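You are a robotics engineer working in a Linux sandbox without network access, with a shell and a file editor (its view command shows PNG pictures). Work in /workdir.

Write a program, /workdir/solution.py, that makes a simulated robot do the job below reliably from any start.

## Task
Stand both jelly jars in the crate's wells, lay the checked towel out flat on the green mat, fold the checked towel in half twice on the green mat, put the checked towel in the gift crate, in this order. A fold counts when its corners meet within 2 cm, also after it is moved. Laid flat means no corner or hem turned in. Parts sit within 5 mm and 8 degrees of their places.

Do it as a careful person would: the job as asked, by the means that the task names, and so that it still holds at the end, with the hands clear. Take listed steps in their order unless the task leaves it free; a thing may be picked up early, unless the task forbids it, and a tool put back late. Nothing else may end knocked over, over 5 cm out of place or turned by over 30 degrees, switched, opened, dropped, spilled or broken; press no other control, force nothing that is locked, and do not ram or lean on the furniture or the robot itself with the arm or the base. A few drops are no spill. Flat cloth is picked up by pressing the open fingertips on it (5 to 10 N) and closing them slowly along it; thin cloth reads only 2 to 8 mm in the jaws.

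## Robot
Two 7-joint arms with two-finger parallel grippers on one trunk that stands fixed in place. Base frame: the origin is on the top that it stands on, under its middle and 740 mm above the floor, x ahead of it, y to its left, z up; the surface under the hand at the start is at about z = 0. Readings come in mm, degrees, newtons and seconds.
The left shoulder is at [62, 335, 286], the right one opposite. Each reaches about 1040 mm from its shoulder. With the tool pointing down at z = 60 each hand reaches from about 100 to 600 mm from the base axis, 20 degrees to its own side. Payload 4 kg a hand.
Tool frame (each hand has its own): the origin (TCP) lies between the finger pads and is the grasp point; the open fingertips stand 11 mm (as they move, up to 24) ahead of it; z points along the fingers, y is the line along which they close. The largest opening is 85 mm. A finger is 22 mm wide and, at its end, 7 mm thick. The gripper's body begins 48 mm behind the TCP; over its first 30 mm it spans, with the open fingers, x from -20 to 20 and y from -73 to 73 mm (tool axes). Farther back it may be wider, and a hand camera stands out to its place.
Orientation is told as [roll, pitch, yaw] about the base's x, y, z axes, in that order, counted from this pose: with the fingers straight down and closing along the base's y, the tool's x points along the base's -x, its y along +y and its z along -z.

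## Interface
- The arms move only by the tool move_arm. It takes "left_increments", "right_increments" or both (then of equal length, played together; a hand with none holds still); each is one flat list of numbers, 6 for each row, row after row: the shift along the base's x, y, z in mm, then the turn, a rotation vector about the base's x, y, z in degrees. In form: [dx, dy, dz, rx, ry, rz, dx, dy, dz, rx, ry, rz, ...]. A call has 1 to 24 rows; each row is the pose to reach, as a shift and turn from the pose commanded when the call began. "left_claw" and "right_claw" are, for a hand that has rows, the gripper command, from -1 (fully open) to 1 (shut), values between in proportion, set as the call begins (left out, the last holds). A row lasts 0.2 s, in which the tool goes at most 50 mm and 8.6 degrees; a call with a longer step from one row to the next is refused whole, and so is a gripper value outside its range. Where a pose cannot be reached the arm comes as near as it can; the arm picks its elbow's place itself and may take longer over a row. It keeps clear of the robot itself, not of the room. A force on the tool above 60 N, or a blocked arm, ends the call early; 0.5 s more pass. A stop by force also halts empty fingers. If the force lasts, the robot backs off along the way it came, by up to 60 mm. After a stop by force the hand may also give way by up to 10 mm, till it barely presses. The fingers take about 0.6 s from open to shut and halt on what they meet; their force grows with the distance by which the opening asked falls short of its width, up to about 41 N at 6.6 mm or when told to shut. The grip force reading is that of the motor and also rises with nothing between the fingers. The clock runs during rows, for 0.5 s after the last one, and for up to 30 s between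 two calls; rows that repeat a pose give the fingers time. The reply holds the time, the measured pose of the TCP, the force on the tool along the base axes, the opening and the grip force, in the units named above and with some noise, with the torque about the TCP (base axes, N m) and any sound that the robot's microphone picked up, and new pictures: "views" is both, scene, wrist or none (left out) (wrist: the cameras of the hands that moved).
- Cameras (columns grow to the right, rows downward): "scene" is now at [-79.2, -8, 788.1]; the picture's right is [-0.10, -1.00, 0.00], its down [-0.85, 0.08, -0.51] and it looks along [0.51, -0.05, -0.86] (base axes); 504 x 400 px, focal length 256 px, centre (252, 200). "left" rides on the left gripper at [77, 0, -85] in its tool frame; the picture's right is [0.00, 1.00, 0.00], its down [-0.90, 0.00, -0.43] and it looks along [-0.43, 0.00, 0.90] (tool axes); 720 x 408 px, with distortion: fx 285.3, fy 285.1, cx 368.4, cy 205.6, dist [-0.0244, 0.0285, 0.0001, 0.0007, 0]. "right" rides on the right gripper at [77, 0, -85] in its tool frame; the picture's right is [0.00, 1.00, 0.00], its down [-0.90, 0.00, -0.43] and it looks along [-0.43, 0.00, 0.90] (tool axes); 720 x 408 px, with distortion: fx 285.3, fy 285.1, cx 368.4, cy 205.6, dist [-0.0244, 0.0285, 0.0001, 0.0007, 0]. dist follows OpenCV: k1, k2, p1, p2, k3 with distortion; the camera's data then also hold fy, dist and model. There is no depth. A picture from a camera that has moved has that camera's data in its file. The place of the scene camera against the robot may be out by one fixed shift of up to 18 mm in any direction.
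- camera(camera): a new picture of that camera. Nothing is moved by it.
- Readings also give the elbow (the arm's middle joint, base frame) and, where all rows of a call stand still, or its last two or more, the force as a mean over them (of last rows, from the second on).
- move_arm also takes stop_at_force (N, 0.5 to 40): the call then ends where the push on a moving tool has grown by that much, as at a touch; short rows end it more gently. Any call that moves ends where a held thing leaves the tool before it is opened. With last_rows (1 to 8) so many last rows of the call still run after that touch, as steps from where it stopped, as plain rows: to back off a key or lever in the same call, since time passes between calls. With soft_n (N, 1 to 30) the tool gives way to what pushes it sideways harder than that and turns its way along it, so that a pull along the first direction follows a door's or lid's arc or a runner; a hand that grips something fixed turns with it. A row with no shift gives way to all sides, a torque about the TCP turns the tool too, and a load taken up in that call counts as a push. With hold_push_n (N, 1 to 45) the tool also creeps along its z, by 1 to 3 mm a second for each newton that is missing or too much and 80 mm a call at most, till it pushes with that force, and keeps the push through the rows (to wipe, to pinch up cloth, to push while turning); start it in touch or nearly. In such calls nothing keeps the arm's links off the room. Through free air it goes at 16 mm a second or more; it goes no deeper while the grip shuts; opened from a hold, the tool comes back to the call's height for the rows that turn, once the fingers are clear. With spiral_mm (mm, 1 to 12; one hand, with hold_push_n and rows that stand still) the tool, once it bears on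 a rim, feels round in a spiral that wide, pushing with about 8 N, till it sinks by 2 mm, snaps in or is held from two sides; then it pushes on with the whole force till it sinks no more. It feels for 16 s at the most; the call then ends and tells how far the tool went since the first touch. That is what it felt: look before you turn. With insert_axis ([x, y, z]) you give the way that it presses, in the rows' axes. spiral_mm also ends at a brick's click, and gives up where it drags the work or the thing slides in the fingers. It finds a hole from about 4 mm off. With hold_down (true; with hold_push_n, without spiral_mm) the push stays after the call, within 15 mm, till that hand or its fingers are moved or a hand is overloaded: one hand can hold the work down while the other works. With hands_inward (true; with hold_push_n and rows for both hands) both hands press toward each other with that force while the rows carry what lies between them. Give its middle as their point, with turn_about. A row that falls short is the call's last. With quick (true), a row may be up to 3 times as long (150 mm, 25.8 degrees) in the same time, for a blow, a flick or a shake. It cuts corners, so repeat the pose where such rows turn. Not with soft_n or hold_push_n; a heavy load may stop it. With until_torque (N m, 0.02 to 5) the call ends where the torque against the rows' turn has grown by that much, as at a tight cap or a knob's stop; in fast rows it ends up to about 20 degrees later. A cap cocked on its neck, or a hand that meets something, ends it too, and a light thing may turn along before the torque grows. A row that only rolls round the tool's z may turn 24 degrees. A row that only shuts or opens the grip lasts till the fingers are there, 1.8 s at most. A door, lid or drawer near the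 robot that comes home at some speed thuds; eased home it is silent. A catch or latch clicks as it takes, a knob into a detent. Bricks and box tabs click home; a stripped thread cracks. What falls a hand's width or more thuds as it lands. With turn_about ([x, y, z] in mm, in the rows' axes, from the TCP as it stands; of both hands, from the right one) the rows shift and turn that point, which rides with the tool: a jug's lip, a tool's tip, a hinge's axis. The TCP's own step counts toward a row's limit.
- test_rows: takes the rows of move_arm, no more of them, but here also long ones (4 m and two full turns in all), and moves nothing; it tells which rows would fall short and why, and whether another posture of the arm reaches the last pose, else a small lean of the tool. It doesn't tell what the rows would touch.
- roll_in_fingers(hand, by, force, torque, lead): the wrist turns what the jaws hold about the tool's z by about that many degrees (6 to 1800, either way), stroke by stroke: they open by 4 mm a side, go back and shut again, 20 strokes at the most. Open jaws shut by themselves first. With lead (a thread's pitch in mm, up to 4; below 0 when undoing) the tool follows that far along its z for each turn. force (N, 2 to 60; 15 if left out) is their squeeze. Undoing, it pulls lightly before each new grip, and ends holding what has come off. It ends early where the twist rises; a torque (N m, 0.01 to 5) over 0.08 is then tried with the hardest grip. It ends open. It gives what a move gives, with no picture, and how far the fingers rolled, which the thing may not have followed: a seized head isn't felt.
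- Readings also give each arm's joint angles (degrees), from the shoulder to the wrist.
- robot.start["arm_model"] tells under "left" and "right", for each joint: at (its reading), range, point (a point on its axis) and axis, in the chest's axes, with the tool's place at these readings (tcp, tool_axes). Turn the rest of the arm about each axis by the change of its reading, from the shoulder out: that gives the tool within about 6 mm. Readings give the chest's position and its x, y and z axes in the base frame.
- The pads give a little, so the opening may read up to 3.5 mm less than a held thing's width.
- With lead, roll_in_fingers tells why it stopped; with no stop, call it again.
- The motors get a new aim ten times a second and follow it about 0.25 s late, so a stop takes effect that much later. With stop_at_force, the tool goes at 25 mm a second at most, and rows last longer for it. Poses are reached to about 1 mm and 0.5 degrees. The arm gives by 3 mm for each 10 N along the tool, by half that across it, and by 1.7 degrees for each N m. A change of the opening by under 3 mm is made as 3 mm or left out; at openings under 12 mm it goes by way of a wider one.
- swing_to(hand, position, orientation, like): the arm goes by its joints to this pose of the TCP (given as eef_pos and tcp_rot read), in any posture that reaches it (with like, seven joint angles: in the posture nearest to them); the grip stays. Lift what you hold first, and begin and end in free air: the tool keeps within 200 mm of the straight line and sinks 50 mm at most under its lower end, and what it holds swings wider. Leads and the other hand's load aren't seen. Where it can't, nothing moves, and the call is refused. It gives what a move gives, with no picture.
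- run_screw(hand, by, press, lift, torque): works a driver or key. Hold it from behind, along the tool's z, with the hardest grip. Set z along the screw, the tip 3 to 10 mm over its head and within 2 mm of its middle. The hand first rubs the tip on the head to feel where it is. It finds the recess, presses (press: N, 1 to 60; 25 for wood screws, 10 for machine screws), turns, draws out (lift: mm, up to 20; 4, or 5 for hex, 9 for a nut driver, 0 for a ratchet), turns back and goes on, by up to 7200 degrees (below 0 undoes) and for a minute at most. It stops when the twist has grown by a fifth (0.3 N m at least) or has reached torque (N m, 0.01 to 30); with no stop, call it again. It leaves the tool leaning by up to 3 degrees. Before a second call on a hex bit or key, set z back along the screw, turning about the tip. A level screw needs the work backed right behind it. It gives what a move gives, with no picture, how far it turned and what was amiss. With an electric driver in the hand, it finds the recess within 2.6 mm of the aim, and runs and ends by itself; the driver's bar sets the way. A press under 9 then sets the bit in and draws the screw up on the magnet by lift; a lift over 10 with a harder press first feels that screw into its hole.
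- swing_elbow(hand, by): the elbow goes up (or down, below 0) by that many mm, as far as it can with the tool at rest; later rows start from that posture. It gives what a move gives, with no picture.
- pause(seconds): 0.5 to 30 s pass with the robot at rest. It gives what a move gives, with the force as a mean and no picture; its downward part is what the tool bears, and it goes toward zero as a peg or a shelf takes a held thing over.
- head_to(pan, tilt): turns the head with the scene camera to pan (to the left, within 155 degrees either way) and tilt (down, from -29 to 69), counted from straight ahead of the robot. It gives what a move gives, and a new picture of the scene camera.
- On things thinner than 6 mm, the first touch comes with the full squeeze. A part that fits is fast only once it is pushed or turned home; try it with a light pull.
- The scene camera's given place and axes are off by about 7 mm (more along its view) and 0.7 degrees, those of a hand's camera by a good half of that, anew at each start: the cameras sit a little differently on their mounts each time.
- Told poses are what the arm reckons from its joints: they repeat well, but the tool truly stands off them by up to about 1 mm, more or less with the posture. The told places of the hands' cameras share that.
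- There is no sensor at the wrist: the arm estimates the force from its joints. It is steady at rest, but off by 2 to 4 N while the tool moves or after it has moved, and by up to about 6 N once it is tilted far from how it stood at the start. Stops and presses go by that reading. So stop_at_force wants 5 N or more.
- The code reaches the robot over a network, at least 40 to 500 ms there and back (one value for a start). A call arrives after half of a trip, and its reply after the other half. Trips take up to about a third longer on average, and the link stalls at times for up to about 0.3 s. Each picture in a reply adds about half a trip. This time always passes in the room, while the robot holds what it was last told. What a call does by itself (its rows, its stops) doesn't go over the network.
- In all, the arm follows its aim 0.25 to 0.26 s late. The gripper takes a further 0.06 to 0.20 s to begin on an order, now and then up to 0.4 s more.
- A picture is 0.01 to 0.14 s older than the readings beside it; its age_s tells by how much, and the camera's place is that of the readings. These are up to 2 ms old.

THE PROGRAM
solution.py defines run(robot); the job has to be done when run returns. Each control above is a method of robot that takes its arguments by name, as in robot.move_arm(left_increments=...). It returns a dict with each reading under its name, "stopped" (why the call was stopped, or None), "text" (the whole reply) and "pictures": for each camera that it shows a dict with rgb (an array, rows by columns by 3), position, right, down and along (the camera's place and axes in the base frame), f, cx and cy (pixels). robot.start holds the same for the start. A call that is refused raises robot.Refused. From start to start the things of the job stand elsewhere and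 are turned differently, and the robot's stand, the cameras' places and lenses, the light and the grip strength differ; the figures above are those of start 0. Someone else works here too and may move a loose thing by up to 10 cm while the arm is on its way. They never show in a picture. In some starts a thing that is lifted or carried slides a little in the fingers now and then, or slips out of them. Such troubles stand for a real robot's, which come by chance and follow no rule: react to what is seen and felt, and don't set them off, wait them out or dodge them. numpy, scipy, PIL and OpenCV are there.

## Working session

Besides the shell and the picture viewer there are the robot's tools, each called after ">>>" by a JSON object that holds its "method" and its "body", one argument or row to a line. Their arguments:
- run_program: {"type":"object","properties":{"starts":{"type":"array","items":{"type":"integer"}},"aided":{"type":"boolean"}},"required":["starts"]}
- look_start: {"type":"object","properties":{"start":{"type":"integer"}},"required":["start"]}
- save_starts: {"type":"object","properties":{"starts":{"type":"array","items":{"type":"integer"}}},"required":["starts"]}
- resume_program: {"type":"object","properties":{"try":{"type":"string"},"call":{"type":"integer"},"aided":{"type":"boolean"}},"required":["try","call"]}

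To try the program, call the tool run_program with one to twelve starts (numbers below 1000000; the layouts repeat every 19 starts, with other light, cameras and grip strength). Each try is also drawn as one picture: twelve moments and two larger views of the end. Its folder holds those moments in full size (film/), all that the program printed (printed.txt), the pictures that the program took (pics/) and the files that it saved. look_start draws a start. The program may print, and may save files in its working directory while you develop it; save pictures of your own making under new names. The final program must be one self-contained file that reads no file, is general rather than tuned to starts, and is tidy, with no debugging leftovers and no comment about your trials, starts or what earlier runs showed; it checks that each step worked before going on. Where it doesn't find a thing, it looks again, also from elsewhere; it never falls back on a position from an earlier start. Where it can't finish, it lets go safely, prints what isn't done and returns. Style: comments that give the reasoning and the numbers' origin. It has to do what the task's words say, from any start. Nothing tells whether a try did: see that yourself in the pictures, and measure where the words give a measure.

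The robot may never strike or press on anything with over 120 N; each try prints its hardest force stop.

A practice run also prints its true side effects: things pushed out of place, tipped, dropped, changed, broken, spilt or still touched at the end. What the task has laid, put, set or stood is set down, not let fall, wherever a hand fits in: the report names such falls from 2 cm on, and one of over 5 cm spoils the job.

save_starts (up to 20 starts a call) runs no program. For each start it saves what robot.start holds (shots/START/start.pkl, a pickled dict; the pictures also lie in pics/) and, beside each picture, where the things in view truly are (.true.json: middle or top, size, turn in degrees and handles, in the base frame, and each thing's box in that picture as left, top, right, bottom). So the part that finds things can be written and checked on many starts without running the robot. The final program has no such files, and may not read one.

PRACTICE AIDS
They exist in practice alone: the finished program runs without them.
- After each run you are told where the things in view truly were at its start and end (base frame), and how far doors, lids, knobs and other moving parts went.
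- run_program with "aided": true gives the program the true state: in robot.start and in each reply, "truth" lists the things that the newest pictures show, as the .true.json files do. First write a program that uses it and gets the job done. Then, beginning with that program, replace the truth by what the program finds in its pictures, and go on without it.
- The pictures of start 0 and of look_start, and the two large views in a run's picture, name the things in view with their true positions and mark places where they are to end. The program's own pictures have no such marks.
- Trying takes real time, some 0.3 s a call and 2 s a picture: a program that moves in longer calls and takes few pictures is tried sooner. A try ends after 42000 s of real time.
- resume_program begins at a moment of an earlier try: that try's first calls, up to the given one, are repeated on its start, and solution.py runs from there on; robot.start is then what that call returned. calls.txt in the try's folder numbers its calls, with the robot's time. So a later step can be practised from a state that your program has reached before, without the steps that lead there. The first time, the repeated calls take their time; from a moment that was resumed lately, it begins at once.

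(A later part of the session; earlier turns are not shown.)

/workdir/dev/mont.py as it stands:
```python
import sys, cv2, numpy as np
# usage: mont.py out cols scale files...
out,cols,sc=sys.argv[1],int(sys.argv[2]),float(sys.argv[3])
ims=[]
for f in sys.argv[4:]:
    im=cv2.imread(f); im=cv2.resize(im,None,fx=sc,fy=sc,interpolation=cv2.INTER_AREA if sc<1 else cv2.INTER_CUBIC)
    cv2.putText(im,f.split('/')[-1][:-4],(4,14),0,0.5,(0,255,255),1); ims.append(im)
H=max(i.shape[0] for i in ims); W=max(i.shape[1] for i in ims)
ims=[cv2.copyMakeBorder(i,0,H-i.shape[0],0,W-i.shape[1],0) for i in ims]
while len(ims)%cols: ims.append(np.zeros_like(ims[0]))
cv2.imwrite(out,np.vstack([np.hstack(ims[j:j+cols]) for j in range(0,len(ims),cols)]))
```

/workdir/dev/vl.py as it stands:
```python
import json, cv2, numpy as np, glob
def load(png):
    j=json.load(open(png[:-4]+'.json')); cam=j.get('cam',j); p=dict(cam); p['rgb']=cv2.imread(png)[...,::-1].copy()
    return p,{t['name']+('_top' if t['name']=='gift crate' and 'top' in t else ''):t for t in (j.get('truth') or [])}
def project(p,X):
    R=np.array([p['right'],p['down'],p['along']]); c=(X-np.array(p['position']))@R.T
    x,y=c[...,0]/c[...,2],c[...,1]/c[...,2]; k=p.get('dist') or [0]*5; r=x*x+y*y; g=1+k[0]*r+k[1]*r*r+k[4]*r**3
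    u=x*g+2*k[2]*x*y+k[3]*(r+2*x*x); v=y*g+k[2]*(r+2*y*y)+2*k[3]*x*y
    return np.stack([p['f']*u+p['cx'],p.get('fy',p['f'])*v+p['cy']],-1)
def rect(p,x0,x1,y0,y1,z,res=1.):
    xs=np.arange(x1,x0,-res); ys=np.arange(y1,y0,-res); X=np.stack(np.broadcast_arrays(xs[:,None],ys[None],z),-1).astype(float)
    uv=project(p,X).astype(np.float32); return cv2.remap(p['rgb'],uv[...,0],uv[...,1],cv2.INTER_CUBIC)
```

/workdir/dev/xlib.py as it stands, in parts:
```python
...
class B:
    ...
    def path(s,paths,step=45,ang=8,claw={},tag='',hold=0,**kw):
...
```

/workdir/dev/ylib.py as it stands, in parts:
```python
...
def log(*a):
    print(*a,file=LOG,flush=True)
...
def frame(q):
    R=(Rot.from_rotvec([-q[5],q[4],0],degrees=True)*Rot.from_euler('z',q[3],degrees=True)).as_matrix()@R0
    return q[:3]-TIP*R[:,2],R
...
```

View /workdir/view/b.png

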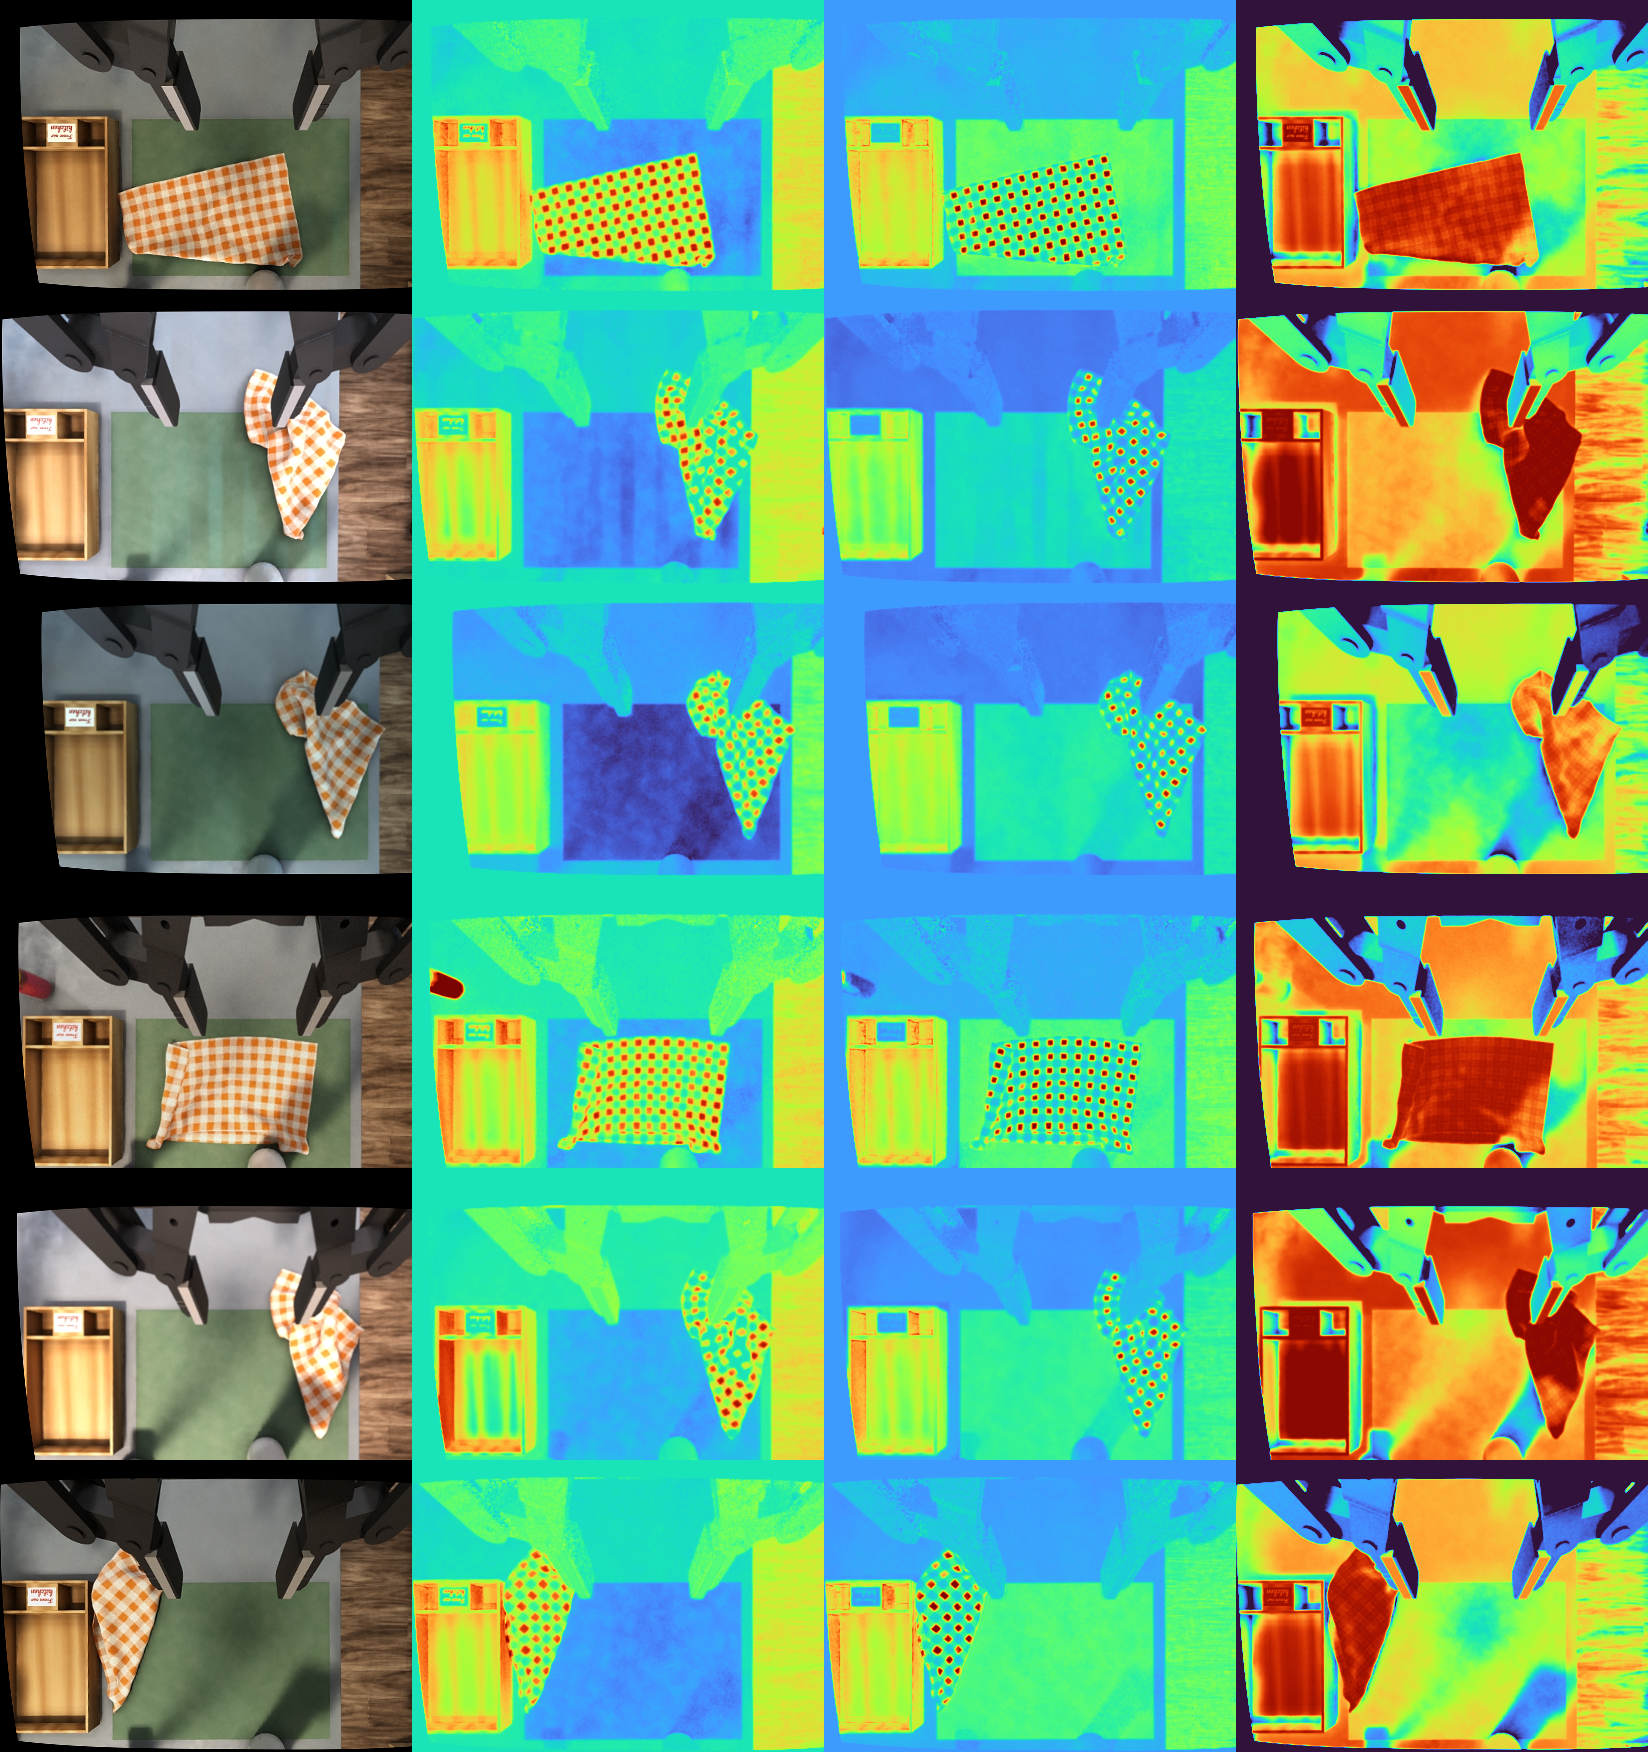

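```bash
cd /workdir && ls runs/004_start1/pics runs/004_start1; cat dev/e3.py; python dev/mont.py view/a.png 3 0.85 runs/004_start1/pics/00{0,1,2,3}_*.png runs/004_start16/pics/00{0,1,2,3}_*.png
```

```text
runs/004_start1:
calls.txt
film
film.png
pics
printed.txt
solution.py

runs/004_start1/pics:
000_left.json
000_left.png
000_right.json
000_right.png
000_scene.json
000_scene.png
001_left.json
001_left.png
001_right.json
001_right.png
001_scene.json
001_scene.png
002_left.json
002_left.png
002_right.json
002_right.png
003_left.json
003_left.png
003_right.json
003_right.png
006_left.json
006_left.png
009_left.json
009_left.png
010_left.json
010_left.png
015_left.json
015_left.png
017_left.json
017_left.png
019_left.json
019_left.png
021_left.json
021_left.png
026_left.json
026_left.png
027_left.json
027_left.png
027_scene.json
027_scene.png
def run(robot):
    b=B(robot); T=robot.start['truth']
    def th(n): return [t for t in b.st['truth'] if t['name']==n]
    M=np.array(th('green mat')[0]['top'])*[1,1,0]
    C=np.array([t for t in th('gift crate') if 'centre' in t][0]['centre'])*[1,1,0]
    J=[np.array(t['centre']) for t in th('cactus jelly jar')]
    def eye2(pos,yaw,pitch):
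        R=rpy(0,pitch,yaw); return (np.array(pos,float)-R@np.array([77,0,-85]),R)
    b.path({'left':[eye2([400,330,430],0,15)],'right':[eye2(M+[90,-60,470],0,25)]},views='both',hold=1,tag='v1')
    b.path({'left':[eye2(M+[60,280,380],90,15)],'right':[eye2(M+[60,-200,380],-90,15)]},views='wrist',hold=1,tag='v2')
    b.path({'left':[eye2(M+[170,380,330],180,5)],'right':[eye2(M+[170,-60,350],-180,5)]},views='wrist',hold=1,tag='v3')
    print(robot.test_rows(right_increments=[0,0,0,0,0,0, -300,-200,-200,0,0,0, -300,-200,-240,0,0,0])['text'])
    wells=[C+[136.5,-67,0],C+[136.5,67,0]]
    J.sort(key=lambda j:np.linalg.norm(j[:2]-wells[0][:2]))
    for j,w in zip(J,wells):
        d=j[:2]-[62,335]; r=np.linalg.norm(d); a=np.degrees(np.arctan2(d[1],d[0]))
        lean=np.degrees(np.arcsin(max(0,(290-r)/310)))
        R=tool(180+a,lean,a)
        b.path({'left':[([j[0],j[1],170],R)]},claw={'left':-1},views='wrist',tag='over')
        j=min([np.array(t['centre']) for t in th('cactus jelly jar')],key=lambda q:np.linalg.norm(q-j)); print('jar',j,lean)
        b.path({'left':[([j[0],j[1],150],R),([j[0],j[1],64],R)]},step=30,tag='down')
        b.go('left',claw=1,views='wrist',tag='shut')
        b.path({'left':[([j[0],j[1],122],R),([w[0],w[1],122],R)]},views='wrist',tag='carry'); print(th('cactus jelly jar'))
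        b.path({'left':[([w[0],w[1],108],R)]},tag='down')
        b.path({'left':[([w[0],w[1],62],R)]},stop_at_force=8,step=8,tag='insert')
        b.go('left',claw=claw_for(75),tag='open')
        b.path({'left':[([w[0],w[1],180],R)]},views='wrist',tag='up'); print(th('cactus jelly jar'))
    b.path({'left':[eye2(C+[160,0,300],180,15)]},claw={'left':-1},views='both',tag='check')
```

View /workdir/view/a.png

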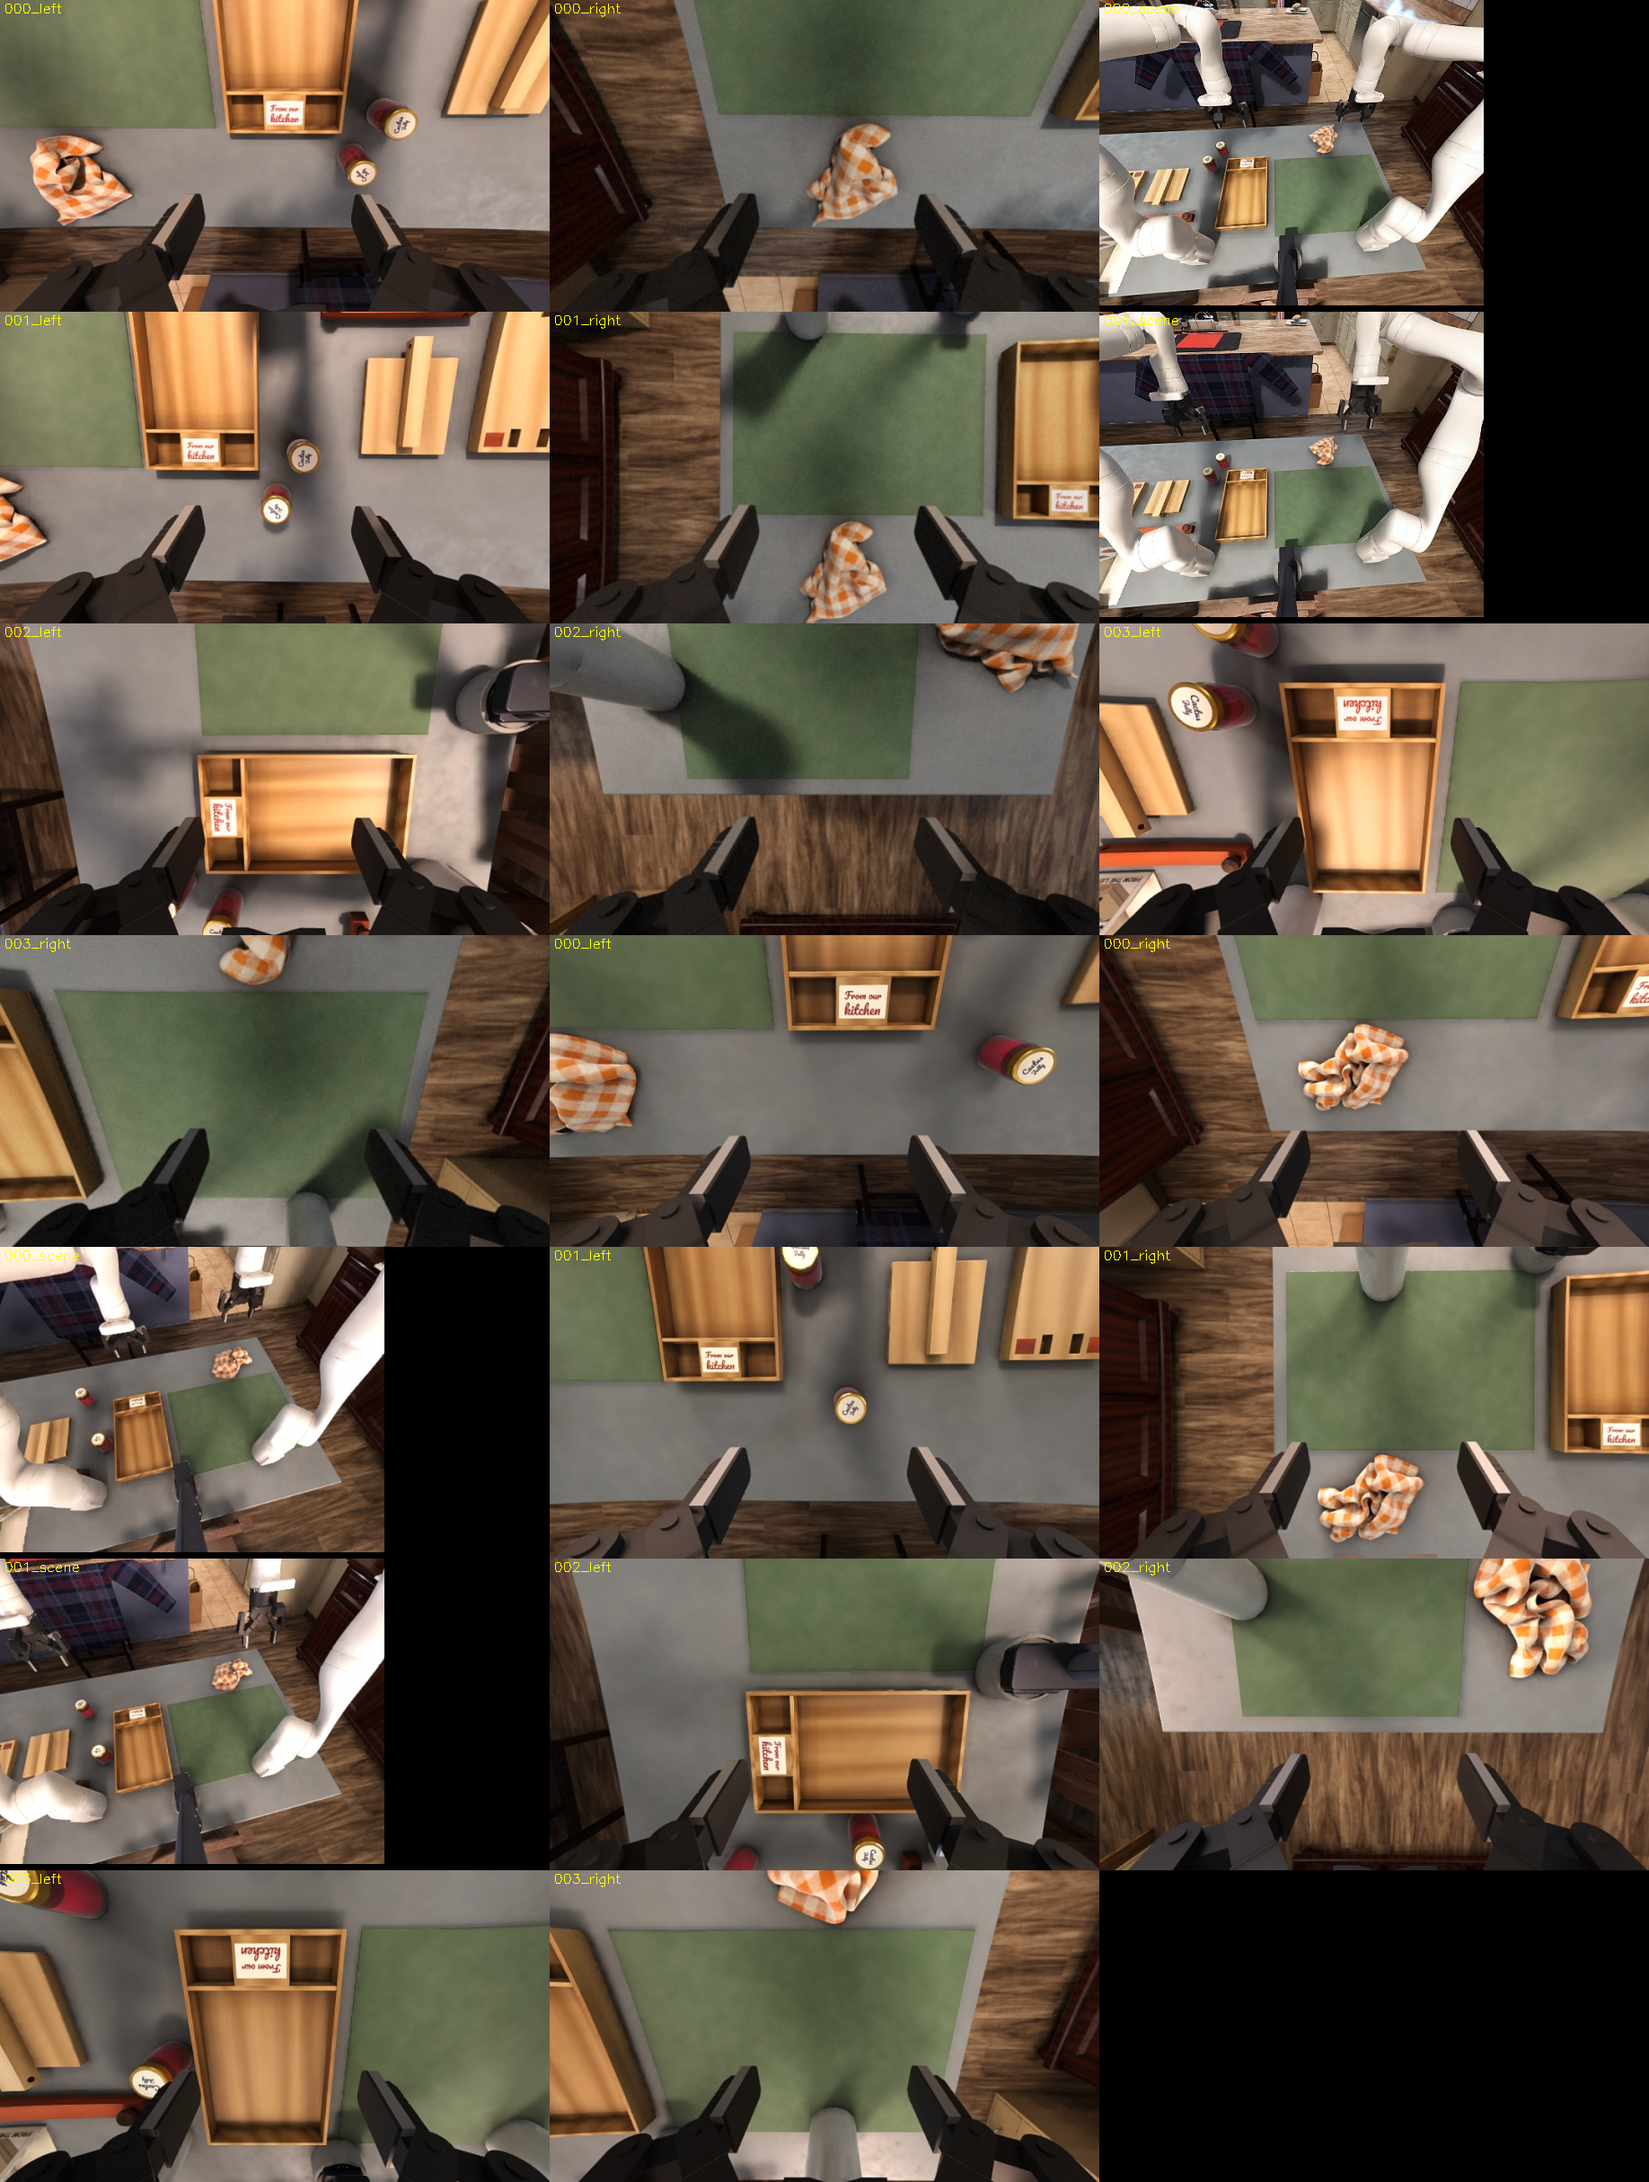

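```bash
mkdir -p /workdir/src && cd /workdir && cat > src/10_view.py <<'E'
# ---------------------------------------------------------------- pictures

def unit(v):
    v = np.asarray(v, float)
    return v / (np.linalg.norm(v, axis=-1, keepdims=True) + 1e-12)


def heading(degrees):
    return np.array([np.cos(np.radians(degrees)), np.sin(np.radians(degrees))])


def bearing(v):
    return np.degrees(np.arctan2(v[1], v[0]))


def left_of(v):
    return np.asarray(v)[..., ::-1] * [-1, 1]


def dist(a, b):
    return np.linalg.norm(np.subtract(a, b), axis=-1)


def at_height(xy, z):
    xy = np.asarray(xy, float)
    return np.concatenate([xy, np.broadcast_to(z, xy.shape[:-1])[..., None]], -1)


def placed(pose, local):
    """Table points from points in the frame of a thing at pose (x, y, turn)."""
    along = heading(pose[2])
    return pose[:2] + np.asarray(local, float) @ [along, left_of(along)]


def disc(radius):
    return cv2.getStructuringElement(cv2.MORPH_ELLIPSE, (2 * int(radius) + 1,) * 2)


def blur(image, sigma):
    return cv2.GaussianBlur(np.asarray(image, np.float32), (0, 0), sigma)


class View:
    """A picture and its camera. Colours are compared as logarithms of channel
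    ratios, which shadows and exposure leave alone."""

    def __init__(self, picture, camera, mount=np.zeros(6)):
        self.camera = camera
        self.told_place = np.array(picture["position"], float)
        self.told_axes = np.array([picture[k] for k in ("right", "down", "along")], float)
        self.focal = np.array([picture["f"], picture.get("fy", picture["f"])])
        self.centre = np.array([picture["cx"], picture["cy"]])
        self.lens = list(picture.get("dist", [0.0] * 5))
        self.rgb = np.asarray(picture["rgb"], np.float32)
        self.clear = np.ones(self.rgb.shape[:2], np.float32)
        if camera != "scene":
            for finger in FINGER_SHADOWS:
                cv2.fillPoly(self.clear, [finger], 0.0)
        self.set_mount(mount)

    def set_mount(self, mount):
        """Correct the told pose by a shift (mm) and turn (degrees) in camera axes."""
        self.place = self.told_place + mount[:3] @ self.told_axes
        self.axes = Rotation.from_rotvec(mount[3:], degrees=True).as_matrix() @ self.told_axes

    def pixels(self, points):
        ray = (points - self.place) @ self.axes.T
        x, y = np.moveaxis(ray[..., :2] / np.maximum(ray[..., 2:], 1.0), -1, 0)
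        k1, k2, p1, p2, k3 = self.lens
        r = np.minimum(x * x + y * y, 4.0)
        radial = 1 + r * (k1 + r * (k2 + r * k3))
        return self.centre + self.focal * np.stack(
            [x * radial + 2 * p1 * x * y + p2 * (r + 2 * x * x),
             y * radial + 2 * p2 * x * y + p1 * (r + 2 * y * y)], -1)

    def sample(self, points):
        """The colours at a 2-D array of base points, and which of them are in sight."""
        uv = self.pixels(points).astype(np.float32)
        rgb = cv2.remap(self.rgb, uv, None, cv2.INTER_LINEAR, borderMode=cv2.BORDER_REPLICATE)
        return rgb, cv2.remap(self.clear, uv, None, cv2.INTER_LINEAR) > 0.99


def log_ratio(rgb, over, under):
    # The offset keeps the grain of dark pixels from looking like colour.
    return np.log((rgb[..., over] + 6) / (rgb[..., under] + 6))


def greenness(rgb):
    return log_ratio(rgb, 1, 0) + np.minimum(log_ratio(rgb, 1, 2), 0.45)


def warmth(rgb):
    return log_ratio(rgb, 0, 2)


def yellowness(rgb):
    return log_ratio(rgb, 1, 2)


class Plan:
    """A view redrawn as seen from straight above on the plane at height z;
    columns run along x and rows along y."""

    def __init__(self, view, low, high, z, step):
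        self.low, self.step = np.array(low, float), step
        xs, ys = (np.arange(a, b, step) for a, b in zip(low, high))
        self.xy = np.stack(np.meshgrid(xs, ys), -1)
        self.rgb, self.seen = view.sample(at_height(self.xy, z))

    def read(self, image, xy):
        index = (np.asarray(xy) - self.low) / self.step
        flat = ndimage.map_coordinates(np.asarray(image, np.float32),
                                       index.reshape(-1, 2).T[::-1], order=1)
        return flat.reshape(index.shape[:-1])

    def inside(self, pose, size):
        along = heading(pose[2])
        local = (self.xy - pose[:2]) @ np.array([along, left_of(along)]).T
        return (np.abs(local) < np.asarray(size) / 2).all(-1)


# ---------------------------------------------------------------- mat, crate and jars

def find_box(view, kind):
    """The rough pose of the mat or the crate: a patch of its size and colour
    with another colour all round it. None if there is none in the picture."""
    plan = Plan(view, *WORK_AREA, kind.height / 2, 5.0)
    tone = kind.tone(plan.rgb)
    # Most of the work area is grey table, which takes out the colour cast.
    grey = np.percentile(tone[plan.seen], 25)
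    vote = np.where(plan.seen, np.clip((tone - grey) / kind.contrast - 1, -1, 1), 0)
    reach = np.arange(-70, 71) * plan.step
    grid = np.stack(np.meshgrid(reach, reach), -1)
    best, pose = 0.8, None
    for turn in range(-45, 46, 5):
        out = np.abs(grid @ np.array([heading(turn), left_of(heading(turn))]).T) - kind.size / 2
        patch, border = out.max(-1) < 0, np.abs(out.max(-1) - 20) < 12
        score = cv2.filter2D(vote, -1, patch / patch.sum() - border / border.sum(),
                             borderType=cv2.BORDER_CONSTANT)
        if score.max() > best:
            best, pose = score.max(), np.r_[plan.xy.reshape(-1, 2)[score.argmax()], turn]
    return pose


def box_outline(view, kind, pose):
    """Points on a box's outline in its own frame, their outward normals and
    their heights: a wall seen from outside ends at its foot, else at its rim."""
    points, normals = [], []
    for normal in np.array([[1.0, 0], [0, 1], [-1, 0], [0, -1]]):
        half = np.abs(left_of(normal)) @ kind.size / 2 - 12
        run = np.arange(-half, half, 8.0)[:, None]
        points += list(normal * kind.size / 2 + run * left_of(normal))
        normals += [normal] * len(run)
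    points, normals = np.array(points), np.array(normals)
    outward = placed(pose, normals) - pose[:2]
    from_outside = ((view.place[:2] - placed(pose, points)) * outward).sum(-1) > 0
    return points, normals, np.where(from_outside, 0.0, kind.height)


def find_steps(view, tone, points, outward, heights, reach, least):
    """How far along `outward` from each point the tone drops most steeply, and
    whether it drops by `least` there."""
    offsets = np.arange(-reach - 4, reach + 4.1, 0.5)
    line = points[:, None] + offsets[:, None] * outward[:, None]
    rgb, seen = view.sample(at_height(line, np.broadcast_to(heights, len(line))[:, None]))
    level = ndimage.gaussian_filter1d(tone(rgb), 2, axis=1)
    drop = level[:, :-12] - level[:, 12:]
    peak = drop.argmax(1)
    # The centre of the slope, not its peak, stays put in a blurred picture.
    slope = np.maximum(-np.gradient(level, axis=1), 0) ** 2
    slope *= np.abs(np.arange(len(offsets)) - 6 - peak[:, None]) <= 6
    return slope @ offsets / (slope.sum(1) + 1e-9), seen.all(1) & (drop.max(1) > least)


def fit_boxes(views, boxes, mounts=None):
    """Refine the poses in `boxes` (kind: pose) on their outlines in the views and,
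    if `mounts` is given, the hand cameras' mounting errors with them: seen from
    opposite sides, a mounting error shifts an outline in opposite directions.
    Returns the share of each outline's visible points that fits."""
    kinds, cameras = list(boxes), list(mounts or {})

    def unpack(x):
        for i, kind in enumerate(kinds):
            boxes[kind] = x[3 * i:3 * i + 3].copy()
        for camera, mount in zip(cameras, x[3 * len(kinds):].reshape(-1, 6)):
            mounts[camera] = mount.copy()
        for view in views:
            if view.camera in cameras:
                view.set_mount(mounts[view.camera])

    def misfits(x):
        unpack(x)
        return [((view.pixels(at_height(placed(boxes[kind], local), z)) - found) * across).sum(-1)
                for view, kind, local, z, found, across in edges]

    def residuals(x):
        # The cameras are told to within about 4 mm and 0.4 degrees.
        prior = x[3 * len(kinds):].reshape(-1, 6) / [4, 4, 4, 0.4, 0.4, 0.4]
        misfit = np.concatenate(misfits(x))
        return np.r_[misfit / (1 + (misfit / slack) ** 2) ** 0.35, prior.ravel()]

    x = np.concatenate([boxes[k] for k in kinds] + [mounts[c] for c in cameras])
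    for reach, slack in ((22, 4.0), (8, 1.0), (4, 0.5)):
        edges = []
        for view, kind in itertools.product(views, kinds):
            local, normals, z = box_outline(view, kind, boxes[kind])
            points = placed(boxes[kind], local)
            outward = placed(boxes[kind], normals) - boxes[kind][:2]
            shift, good = find_steps(view, kind.tone, points, outward, z, reach, kind.contrast)
            found = points + shift[:, None] * outward
            uv = view.pixels(at_height(found, z))
            across = left_of(unit(view.pixels(at_height(found + left_of(outward), z)) - uv))
            edges.append((view, kind, local[good], z[good], uv[good], across[good]))
        if sum(len(edge[2]) for edge in edges) < 20:
            return dict.fromkeys(kinds, 0)
        x = least_squares(residuals, x, x_scale="jac", max_nfev=15).x
    fitting = dict.fromkeys(kinds, 0)
    for edge, misfit in zip(edges, misfits(x)):
        fitting[edge[1]] += np.count_nonzero(np.abs(misfit) < 1)
    return fitting


def find_lids(view, low, high, z):
    """The centres of the jars' lids at height z: a white disc in a gold ring."""
    plan = Plan(view, low, high, z, 2.0)
    yellow = yellowness(plan.rgb)
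    reach = np.arange(-15, 16) * plan.step
    x, y = np.meshgrid(reach, reach)
    radius, sector = np.hypot(x, y), (np.arctan2(y, x) / np.pi * 4) // 1 % 8
    contrasts = []
    for k in range(8):
        ring = (sector == k) & (np.abs(radius - LID_LABEL - 2.5) < 2)
        label = (sector == k) & (np.abs(radius - LID_LABEL + 5) < 3)
        contrasts.append(cv2.filter2D(yellow, -1, ring / ring.sum() - label / label.sum()))
    score = np.min(contrasts, 0) * cv2.erode(plan.seen.astype(np.uint8), disc(14))
    peaks = (score > 0.15) & (score == cv2.dilate(score, disc(15)))
    lids = []
    spokes = heading(np.arange(0, 360, 7.5)).T
    for centre in plan.xy[peaks]:
        for reach in (3, 1):
            shift, good = find_steps(view, lambda rgb: -yellowness(rgb), centre + LID_LABEL * spokes,
                                     spokes, z, reach, 0.12)
            terms = np.c_[spokes, np.ones(len(spokes))][good]
            fit = np.linalg.lstsq(terms, shift[good], rcond=None)[0]
            centre = centre + fit[:2]
        if good.mean() > 0.8 and np.std(shift[good] - terms @ fit) < 0.7:
            lids.append((centre, fit[2], score[peaks].max(), np.std(shift[good] - terms @ fit)))
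    return lids


E
cat > src/00_head.py <<'E'
"""Stand two jars in the crate's wells, spread the towel on the mat, fold it twice
and lay it in the crate. Lengths are in mm, angles in degrees, all in the base frame."""

import itertools

import cv2
import numpy as np
from scipy import ndimage
from scipy.optimize import least_squares
from scipy.spatial.transform import Rotation


class Box:
    """A kind of rectangular thing: its size, and the tone in which it stands out
    from the grey table by at least twice `contrast`."""

    def __init__(self, size, height, tone, contrast):
        self.size, self.height, self.tone, self.contrast = np.array(size), height, tone, contrast


WORK_AREA = ((0, -750), (800, 600))
FINGER_SHADOWS = [np.array(p) for p in (
    [(215, 232), (295, 232), (295, 300), (270, 385), (480, 385), (445, 300), (445, 232),
     (525, 232), (570, 300), (720, 365), (720, 408), (0, 408), (0, 375), (170, 300)],)]
LID_LABEL = 23.0

E
cat > src/15_kinds.py <<'E'
MAT = Box((380.0, 530.0), 2.0, greenness, 0.2)
CRATE = Box((347.0, 208.0), 40.0, warmth, 0.3)
E
cat > dev/tcal.py <<'E'
import sys,time,json,glob; sys.path.insert(0,'/workdir/dev')
exec(''.join(open(f).read() for f in sorted(glob.glob('/workdir/src/[01]*.py'))))
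from vl import load
np.set_printoptions(precision=2,suppress=True,linewidth=200)
for k in (1,2,6,8,14,16):
    T=json.load(open(f'/workdir/shots/{k}/pics/000_scene.true.json'))['things']
    M=[t for t in T if t['name']=='green mat'][0]['top'][:2]; C=[t for t in T if t['name']=='gift crate' and 'centre' in t][0]['centre'][:2]
    J=np.array([t['centre'][:2] for t in T if 'jar' in t['name']])
    L=lambda n,c: View(load(f'/workdir/runs/004_start{k}/pics/{n:03d}_{c}.png')[0],c)
    t0=time.time()
    m0=find_box(L(0,'scene'),MAT); c0=find_box(L(0,'scene'),CRATE)
    m=find_box(L(1,'right'),MAT); c=find_box(L(3,'left'),CRATE); c1=find_box(L(1,'left'),CRATE)
    t1=time.time()
    print(k,M,C,'coarse',m0,c0,m,c,c1)
    boxes={MAT:m,CRATE:c}; mounts={'left':np.zeros(6),'right':np.zeros(6)}
    views=[L(n,c) for n in (0,1,3) for c in('left','right')]
    f=fit_boxes(views,boxes,mounts)
    print('   ',boxes[MAT]-[*M,0],boxes[CRATE]-[*C,0],mounts,list(f.values()),round(t1-t0,2),round(time.time()-t1,2))
    for n in (1,2,3,6,9):
        try: v=L(n,'left')
        except Exception: continue
        v.set_mount(mounts['left'])
        print('      lids',n,[((c-J[dist(J,c).argmin()]),round(r,2),round(float(s),2),round(e,2)) for c,r,s,e in find_lids(v,*WORK_AREA,82)])
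E
python dev/tcal.py | sed 's/np.float64//g; s/array//g'
```

```text
1 [285.0, -220.0] [303.0, 185.0] coarse [ 285. -210.    0.] [300. 200.   0.] [ 280. -220.    0.] [295. 190.   0.] [310. 180.   0.]
    [ 4.17  2.79 -0.07] [ 1.63 -0.9  -0.23] {'left': ([ 2.73, -1.29, -6.76,  0.33,  0.25,  0.06]), 'right': ([ 0.15, -2.28,  4.87,  0.54, -0.07,  0.26])} [np.int64(451), np.int64(300)] 0.5 0.79
      lids 1 [(([ 1.15, -1.07]), (-1.29), 0.19, (0.1)), (([ 0.35, -0.05]), (-1.38), 0.19, (0.08))]
      lids 2 []
      lids 3 [(([0.68, 1.02]), (-1.41), 0.28, (0.07))]
      lids 6 [(([-0.3 , -2.64]), (0.07), 0.16, (0.53))]
      lids 9 []
2 [285.0, -220.0] [303.0, 185.0] coarse [ 290. -220.    0.] [315. 190.   0.] [ 285. -220.    0.] [295. 185.   0.] [310. 180.   0.]
    [ 3.    0.63 -0.13] [ 0.92 -2.41 -0.24] {'left': ([ 2.75,  1.28,  0.3 , -0.29,  0.44, -0.06]), 'right': ([ 0.03, -5.24, 13.67,  0.14, -0.19, -0.05])} [np.int64(437), np.int64(322)] 0.48 0.74
      lids 1 [(([2.08, 2.06]), (-1.31), 0.3, (0.17)), (([-0.56,  3.44]), (-1.34), 0.3, (0.13))]
      lids 2 []
      lids 3 [(([-1.92,  7.01]), (-0.6), 0.58, (0.14))]
      lids 6 [(([-1.51, -2.78]), (-1.15), 0.33, (0.15))]
6 [285.0, -220.0] [303.0, 185.0] coarse [ 285. -230.    0.] [310. 185.   0.] [ 280. -225.    0.] [305. 185.   0.] [305. 175.   0.]
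    [5.4  3.42 0.32] [ 0.08 -1.08  0.6 ] {'left': ([-0.53,  1.52,  7.2 ,  0.63, -0.17,  0.08]), 'right': ([ 9.8 , -6.03,  1.69,  1.3 ,  0.17,  0.17])} [np.int64(347), np.int64(333)] 0.48 0.68
      lids 1 [(([-0.32,  1.15]), (-1.34), 0.19, (0.25))]
      lids 2 []
      lids 3 []
      lids 6 []
8 [285.0, -320.0] [303.0, 85.0] coarse [ 285. -310.    0.] [300. 100.   0.] [ 275. -325.    0.] [295.  85.   0.] [310.  85.   0.]
    [ 4.51 -1.12 -0.09] [ 1.92 -4.16 -0.01] {'left': ([ 2.43,  0.6 , -7.33, -0.28,  0.43,  0.44]), 'right': ([-1.06,  0.57, 13.58,  0.54, -0.3 , -0.38])} [np.int64(418), np.int64(259)] 0.47 0.77
      lids 1 [(([ 1.42, -0.71]), (-1.35), 0.36, (0.12))]
      lids 2 []
      lids 3 [(([-1.52,  5.15]), (-0.7), 0.38, (0.15))]
      lids 6 []
      lids 9 []
14 [235.0, -270.0] [253.0, 135.0] coarse [ 245. -260.    0.] [265. 150.   0.] [ 235. -275.    0.] [250. 140.   0.] [255. 125.   0.]
    [ 4.98  1.09 -0.15] [ 2.87 -1.78 -0.32] {'left': ([ 2.74, -1.2 , -3.33,  0.65, -0.32, -0.18]), 'right': ([-0.01, -1.95, -1.19,  0.22, -0.37, -0.2 ])} [np.int64(374), np.int64(275)] 0.49 0.74
      lids 1 []
      lids 2 []
      lids 3 [(([0.84, 4.62]), (-0.58), 0.35, (0.15)), (([-1.82,  5.21]), (-0.55), 0.35, (0.33))]
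      lids 6 []
      lids 9 []
16 [235.0, -270.0] [253.0, 135.0] coarse [ 250. -290.    0.] [275. 125.   0.] [ 235. -265.    0.] [245. 135.   0.] [260. 125.   0.]
    [ 4.86  4.   -0.02] [ 1.25  0.53 -0.28] {'left': ([ 1.63, -3.44,  1.95,  0.13,  0.1 , -0.18]), 'right': ([-0.35, -1.53, -1.43,  0.01,  0.36, -0.1 ])} [np.int64(389), np.int64(294)] 0.47 0.67
      lids 1 []
      lids 2 []
      lids 3 []
      lids 6 [(([ 2.22, -1.42]), (0.23), 0.24, (0.52))]
      lids 9 []
```

```bash
cd /workdir && cat > dev/tcal2.py <<'E'
import sys,time,json,glob; sys.path.insert(0,'/workdir/dev')
exec(''.join(open(f).read() for f in sorted(glob.glob('/workdir/src/[01]*.py'))))
from vl import load
np.set_printoptions(precision=2,suppress=True,linewidth=200)
k=int(sys.argv[1])
T=json.load(open(f'/workdir/shots/{k}/pics/000_scene.true.json'))['things']
M=[t for t in T if t['name']=='green mat'][0]['top'][:2]; C=[t for t in T if t['name']=='gift crate' and 'centre' in t][0]['centre'][:2]
L=lambda n,c: View(load(f'/workdir/runs/004_start{k}/pics/{n:03d}_{c}.png')[0],c)
boxes={MAT:np.array([*M,0]),CRATE:np.array([*C,0])}; mounts={'left':np.zeros(6),'right':np.zeros(6)}
views=[L(n,c) for n in (0,1,3) for c in('left','right')]
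f=fit_boxes(views,boxes,mounts); print(mounts)
ims=[]
for v in views:
    im=cv2.resize(v.rgb[...,::-1].astype(np.uint8),None,fx=1.4,fy=1.4)
    for kind in boxes:
        local,n,z=box_outline(v,kind,boxes[kind]); P=placed(boxes[kind],local); o=placed(boxes[kind],n)-boxes[kind][:2]
        s,g=find_steps(v,kind.tone,P,o,z,8,kind.contrast)
        for a,b in zip(v.pixels(at_height(P,z))[g],v.pixels(at_height(P+5*s[:,None]*o,z))[g]):
            cv2.line(im,tuple(((a+.5)*1.4).astype(int)),tuple(((b+.5)*1.4).astype(int)),(255,0,255),1)
    cv2.polylines(im,[(f*1.4).astype(np.int32) for f in FINGER_SHADOWS],True,(0,255,255))
    ims.append(im)
cv2.imwrite('/workdir/view/a.png',np.vstack([np.hstack(ims[i:i+2]) for i in (0,2,4)]))
E
python dev/tcal2.py 8
```

```text
{'left': array([ 2.45,  0.62, -7.33, -0.28,  0.43,  0.44]), 'right': array([-1.06,  0.57, 13.58,  0.54, -0.3 , -0.38])}
```

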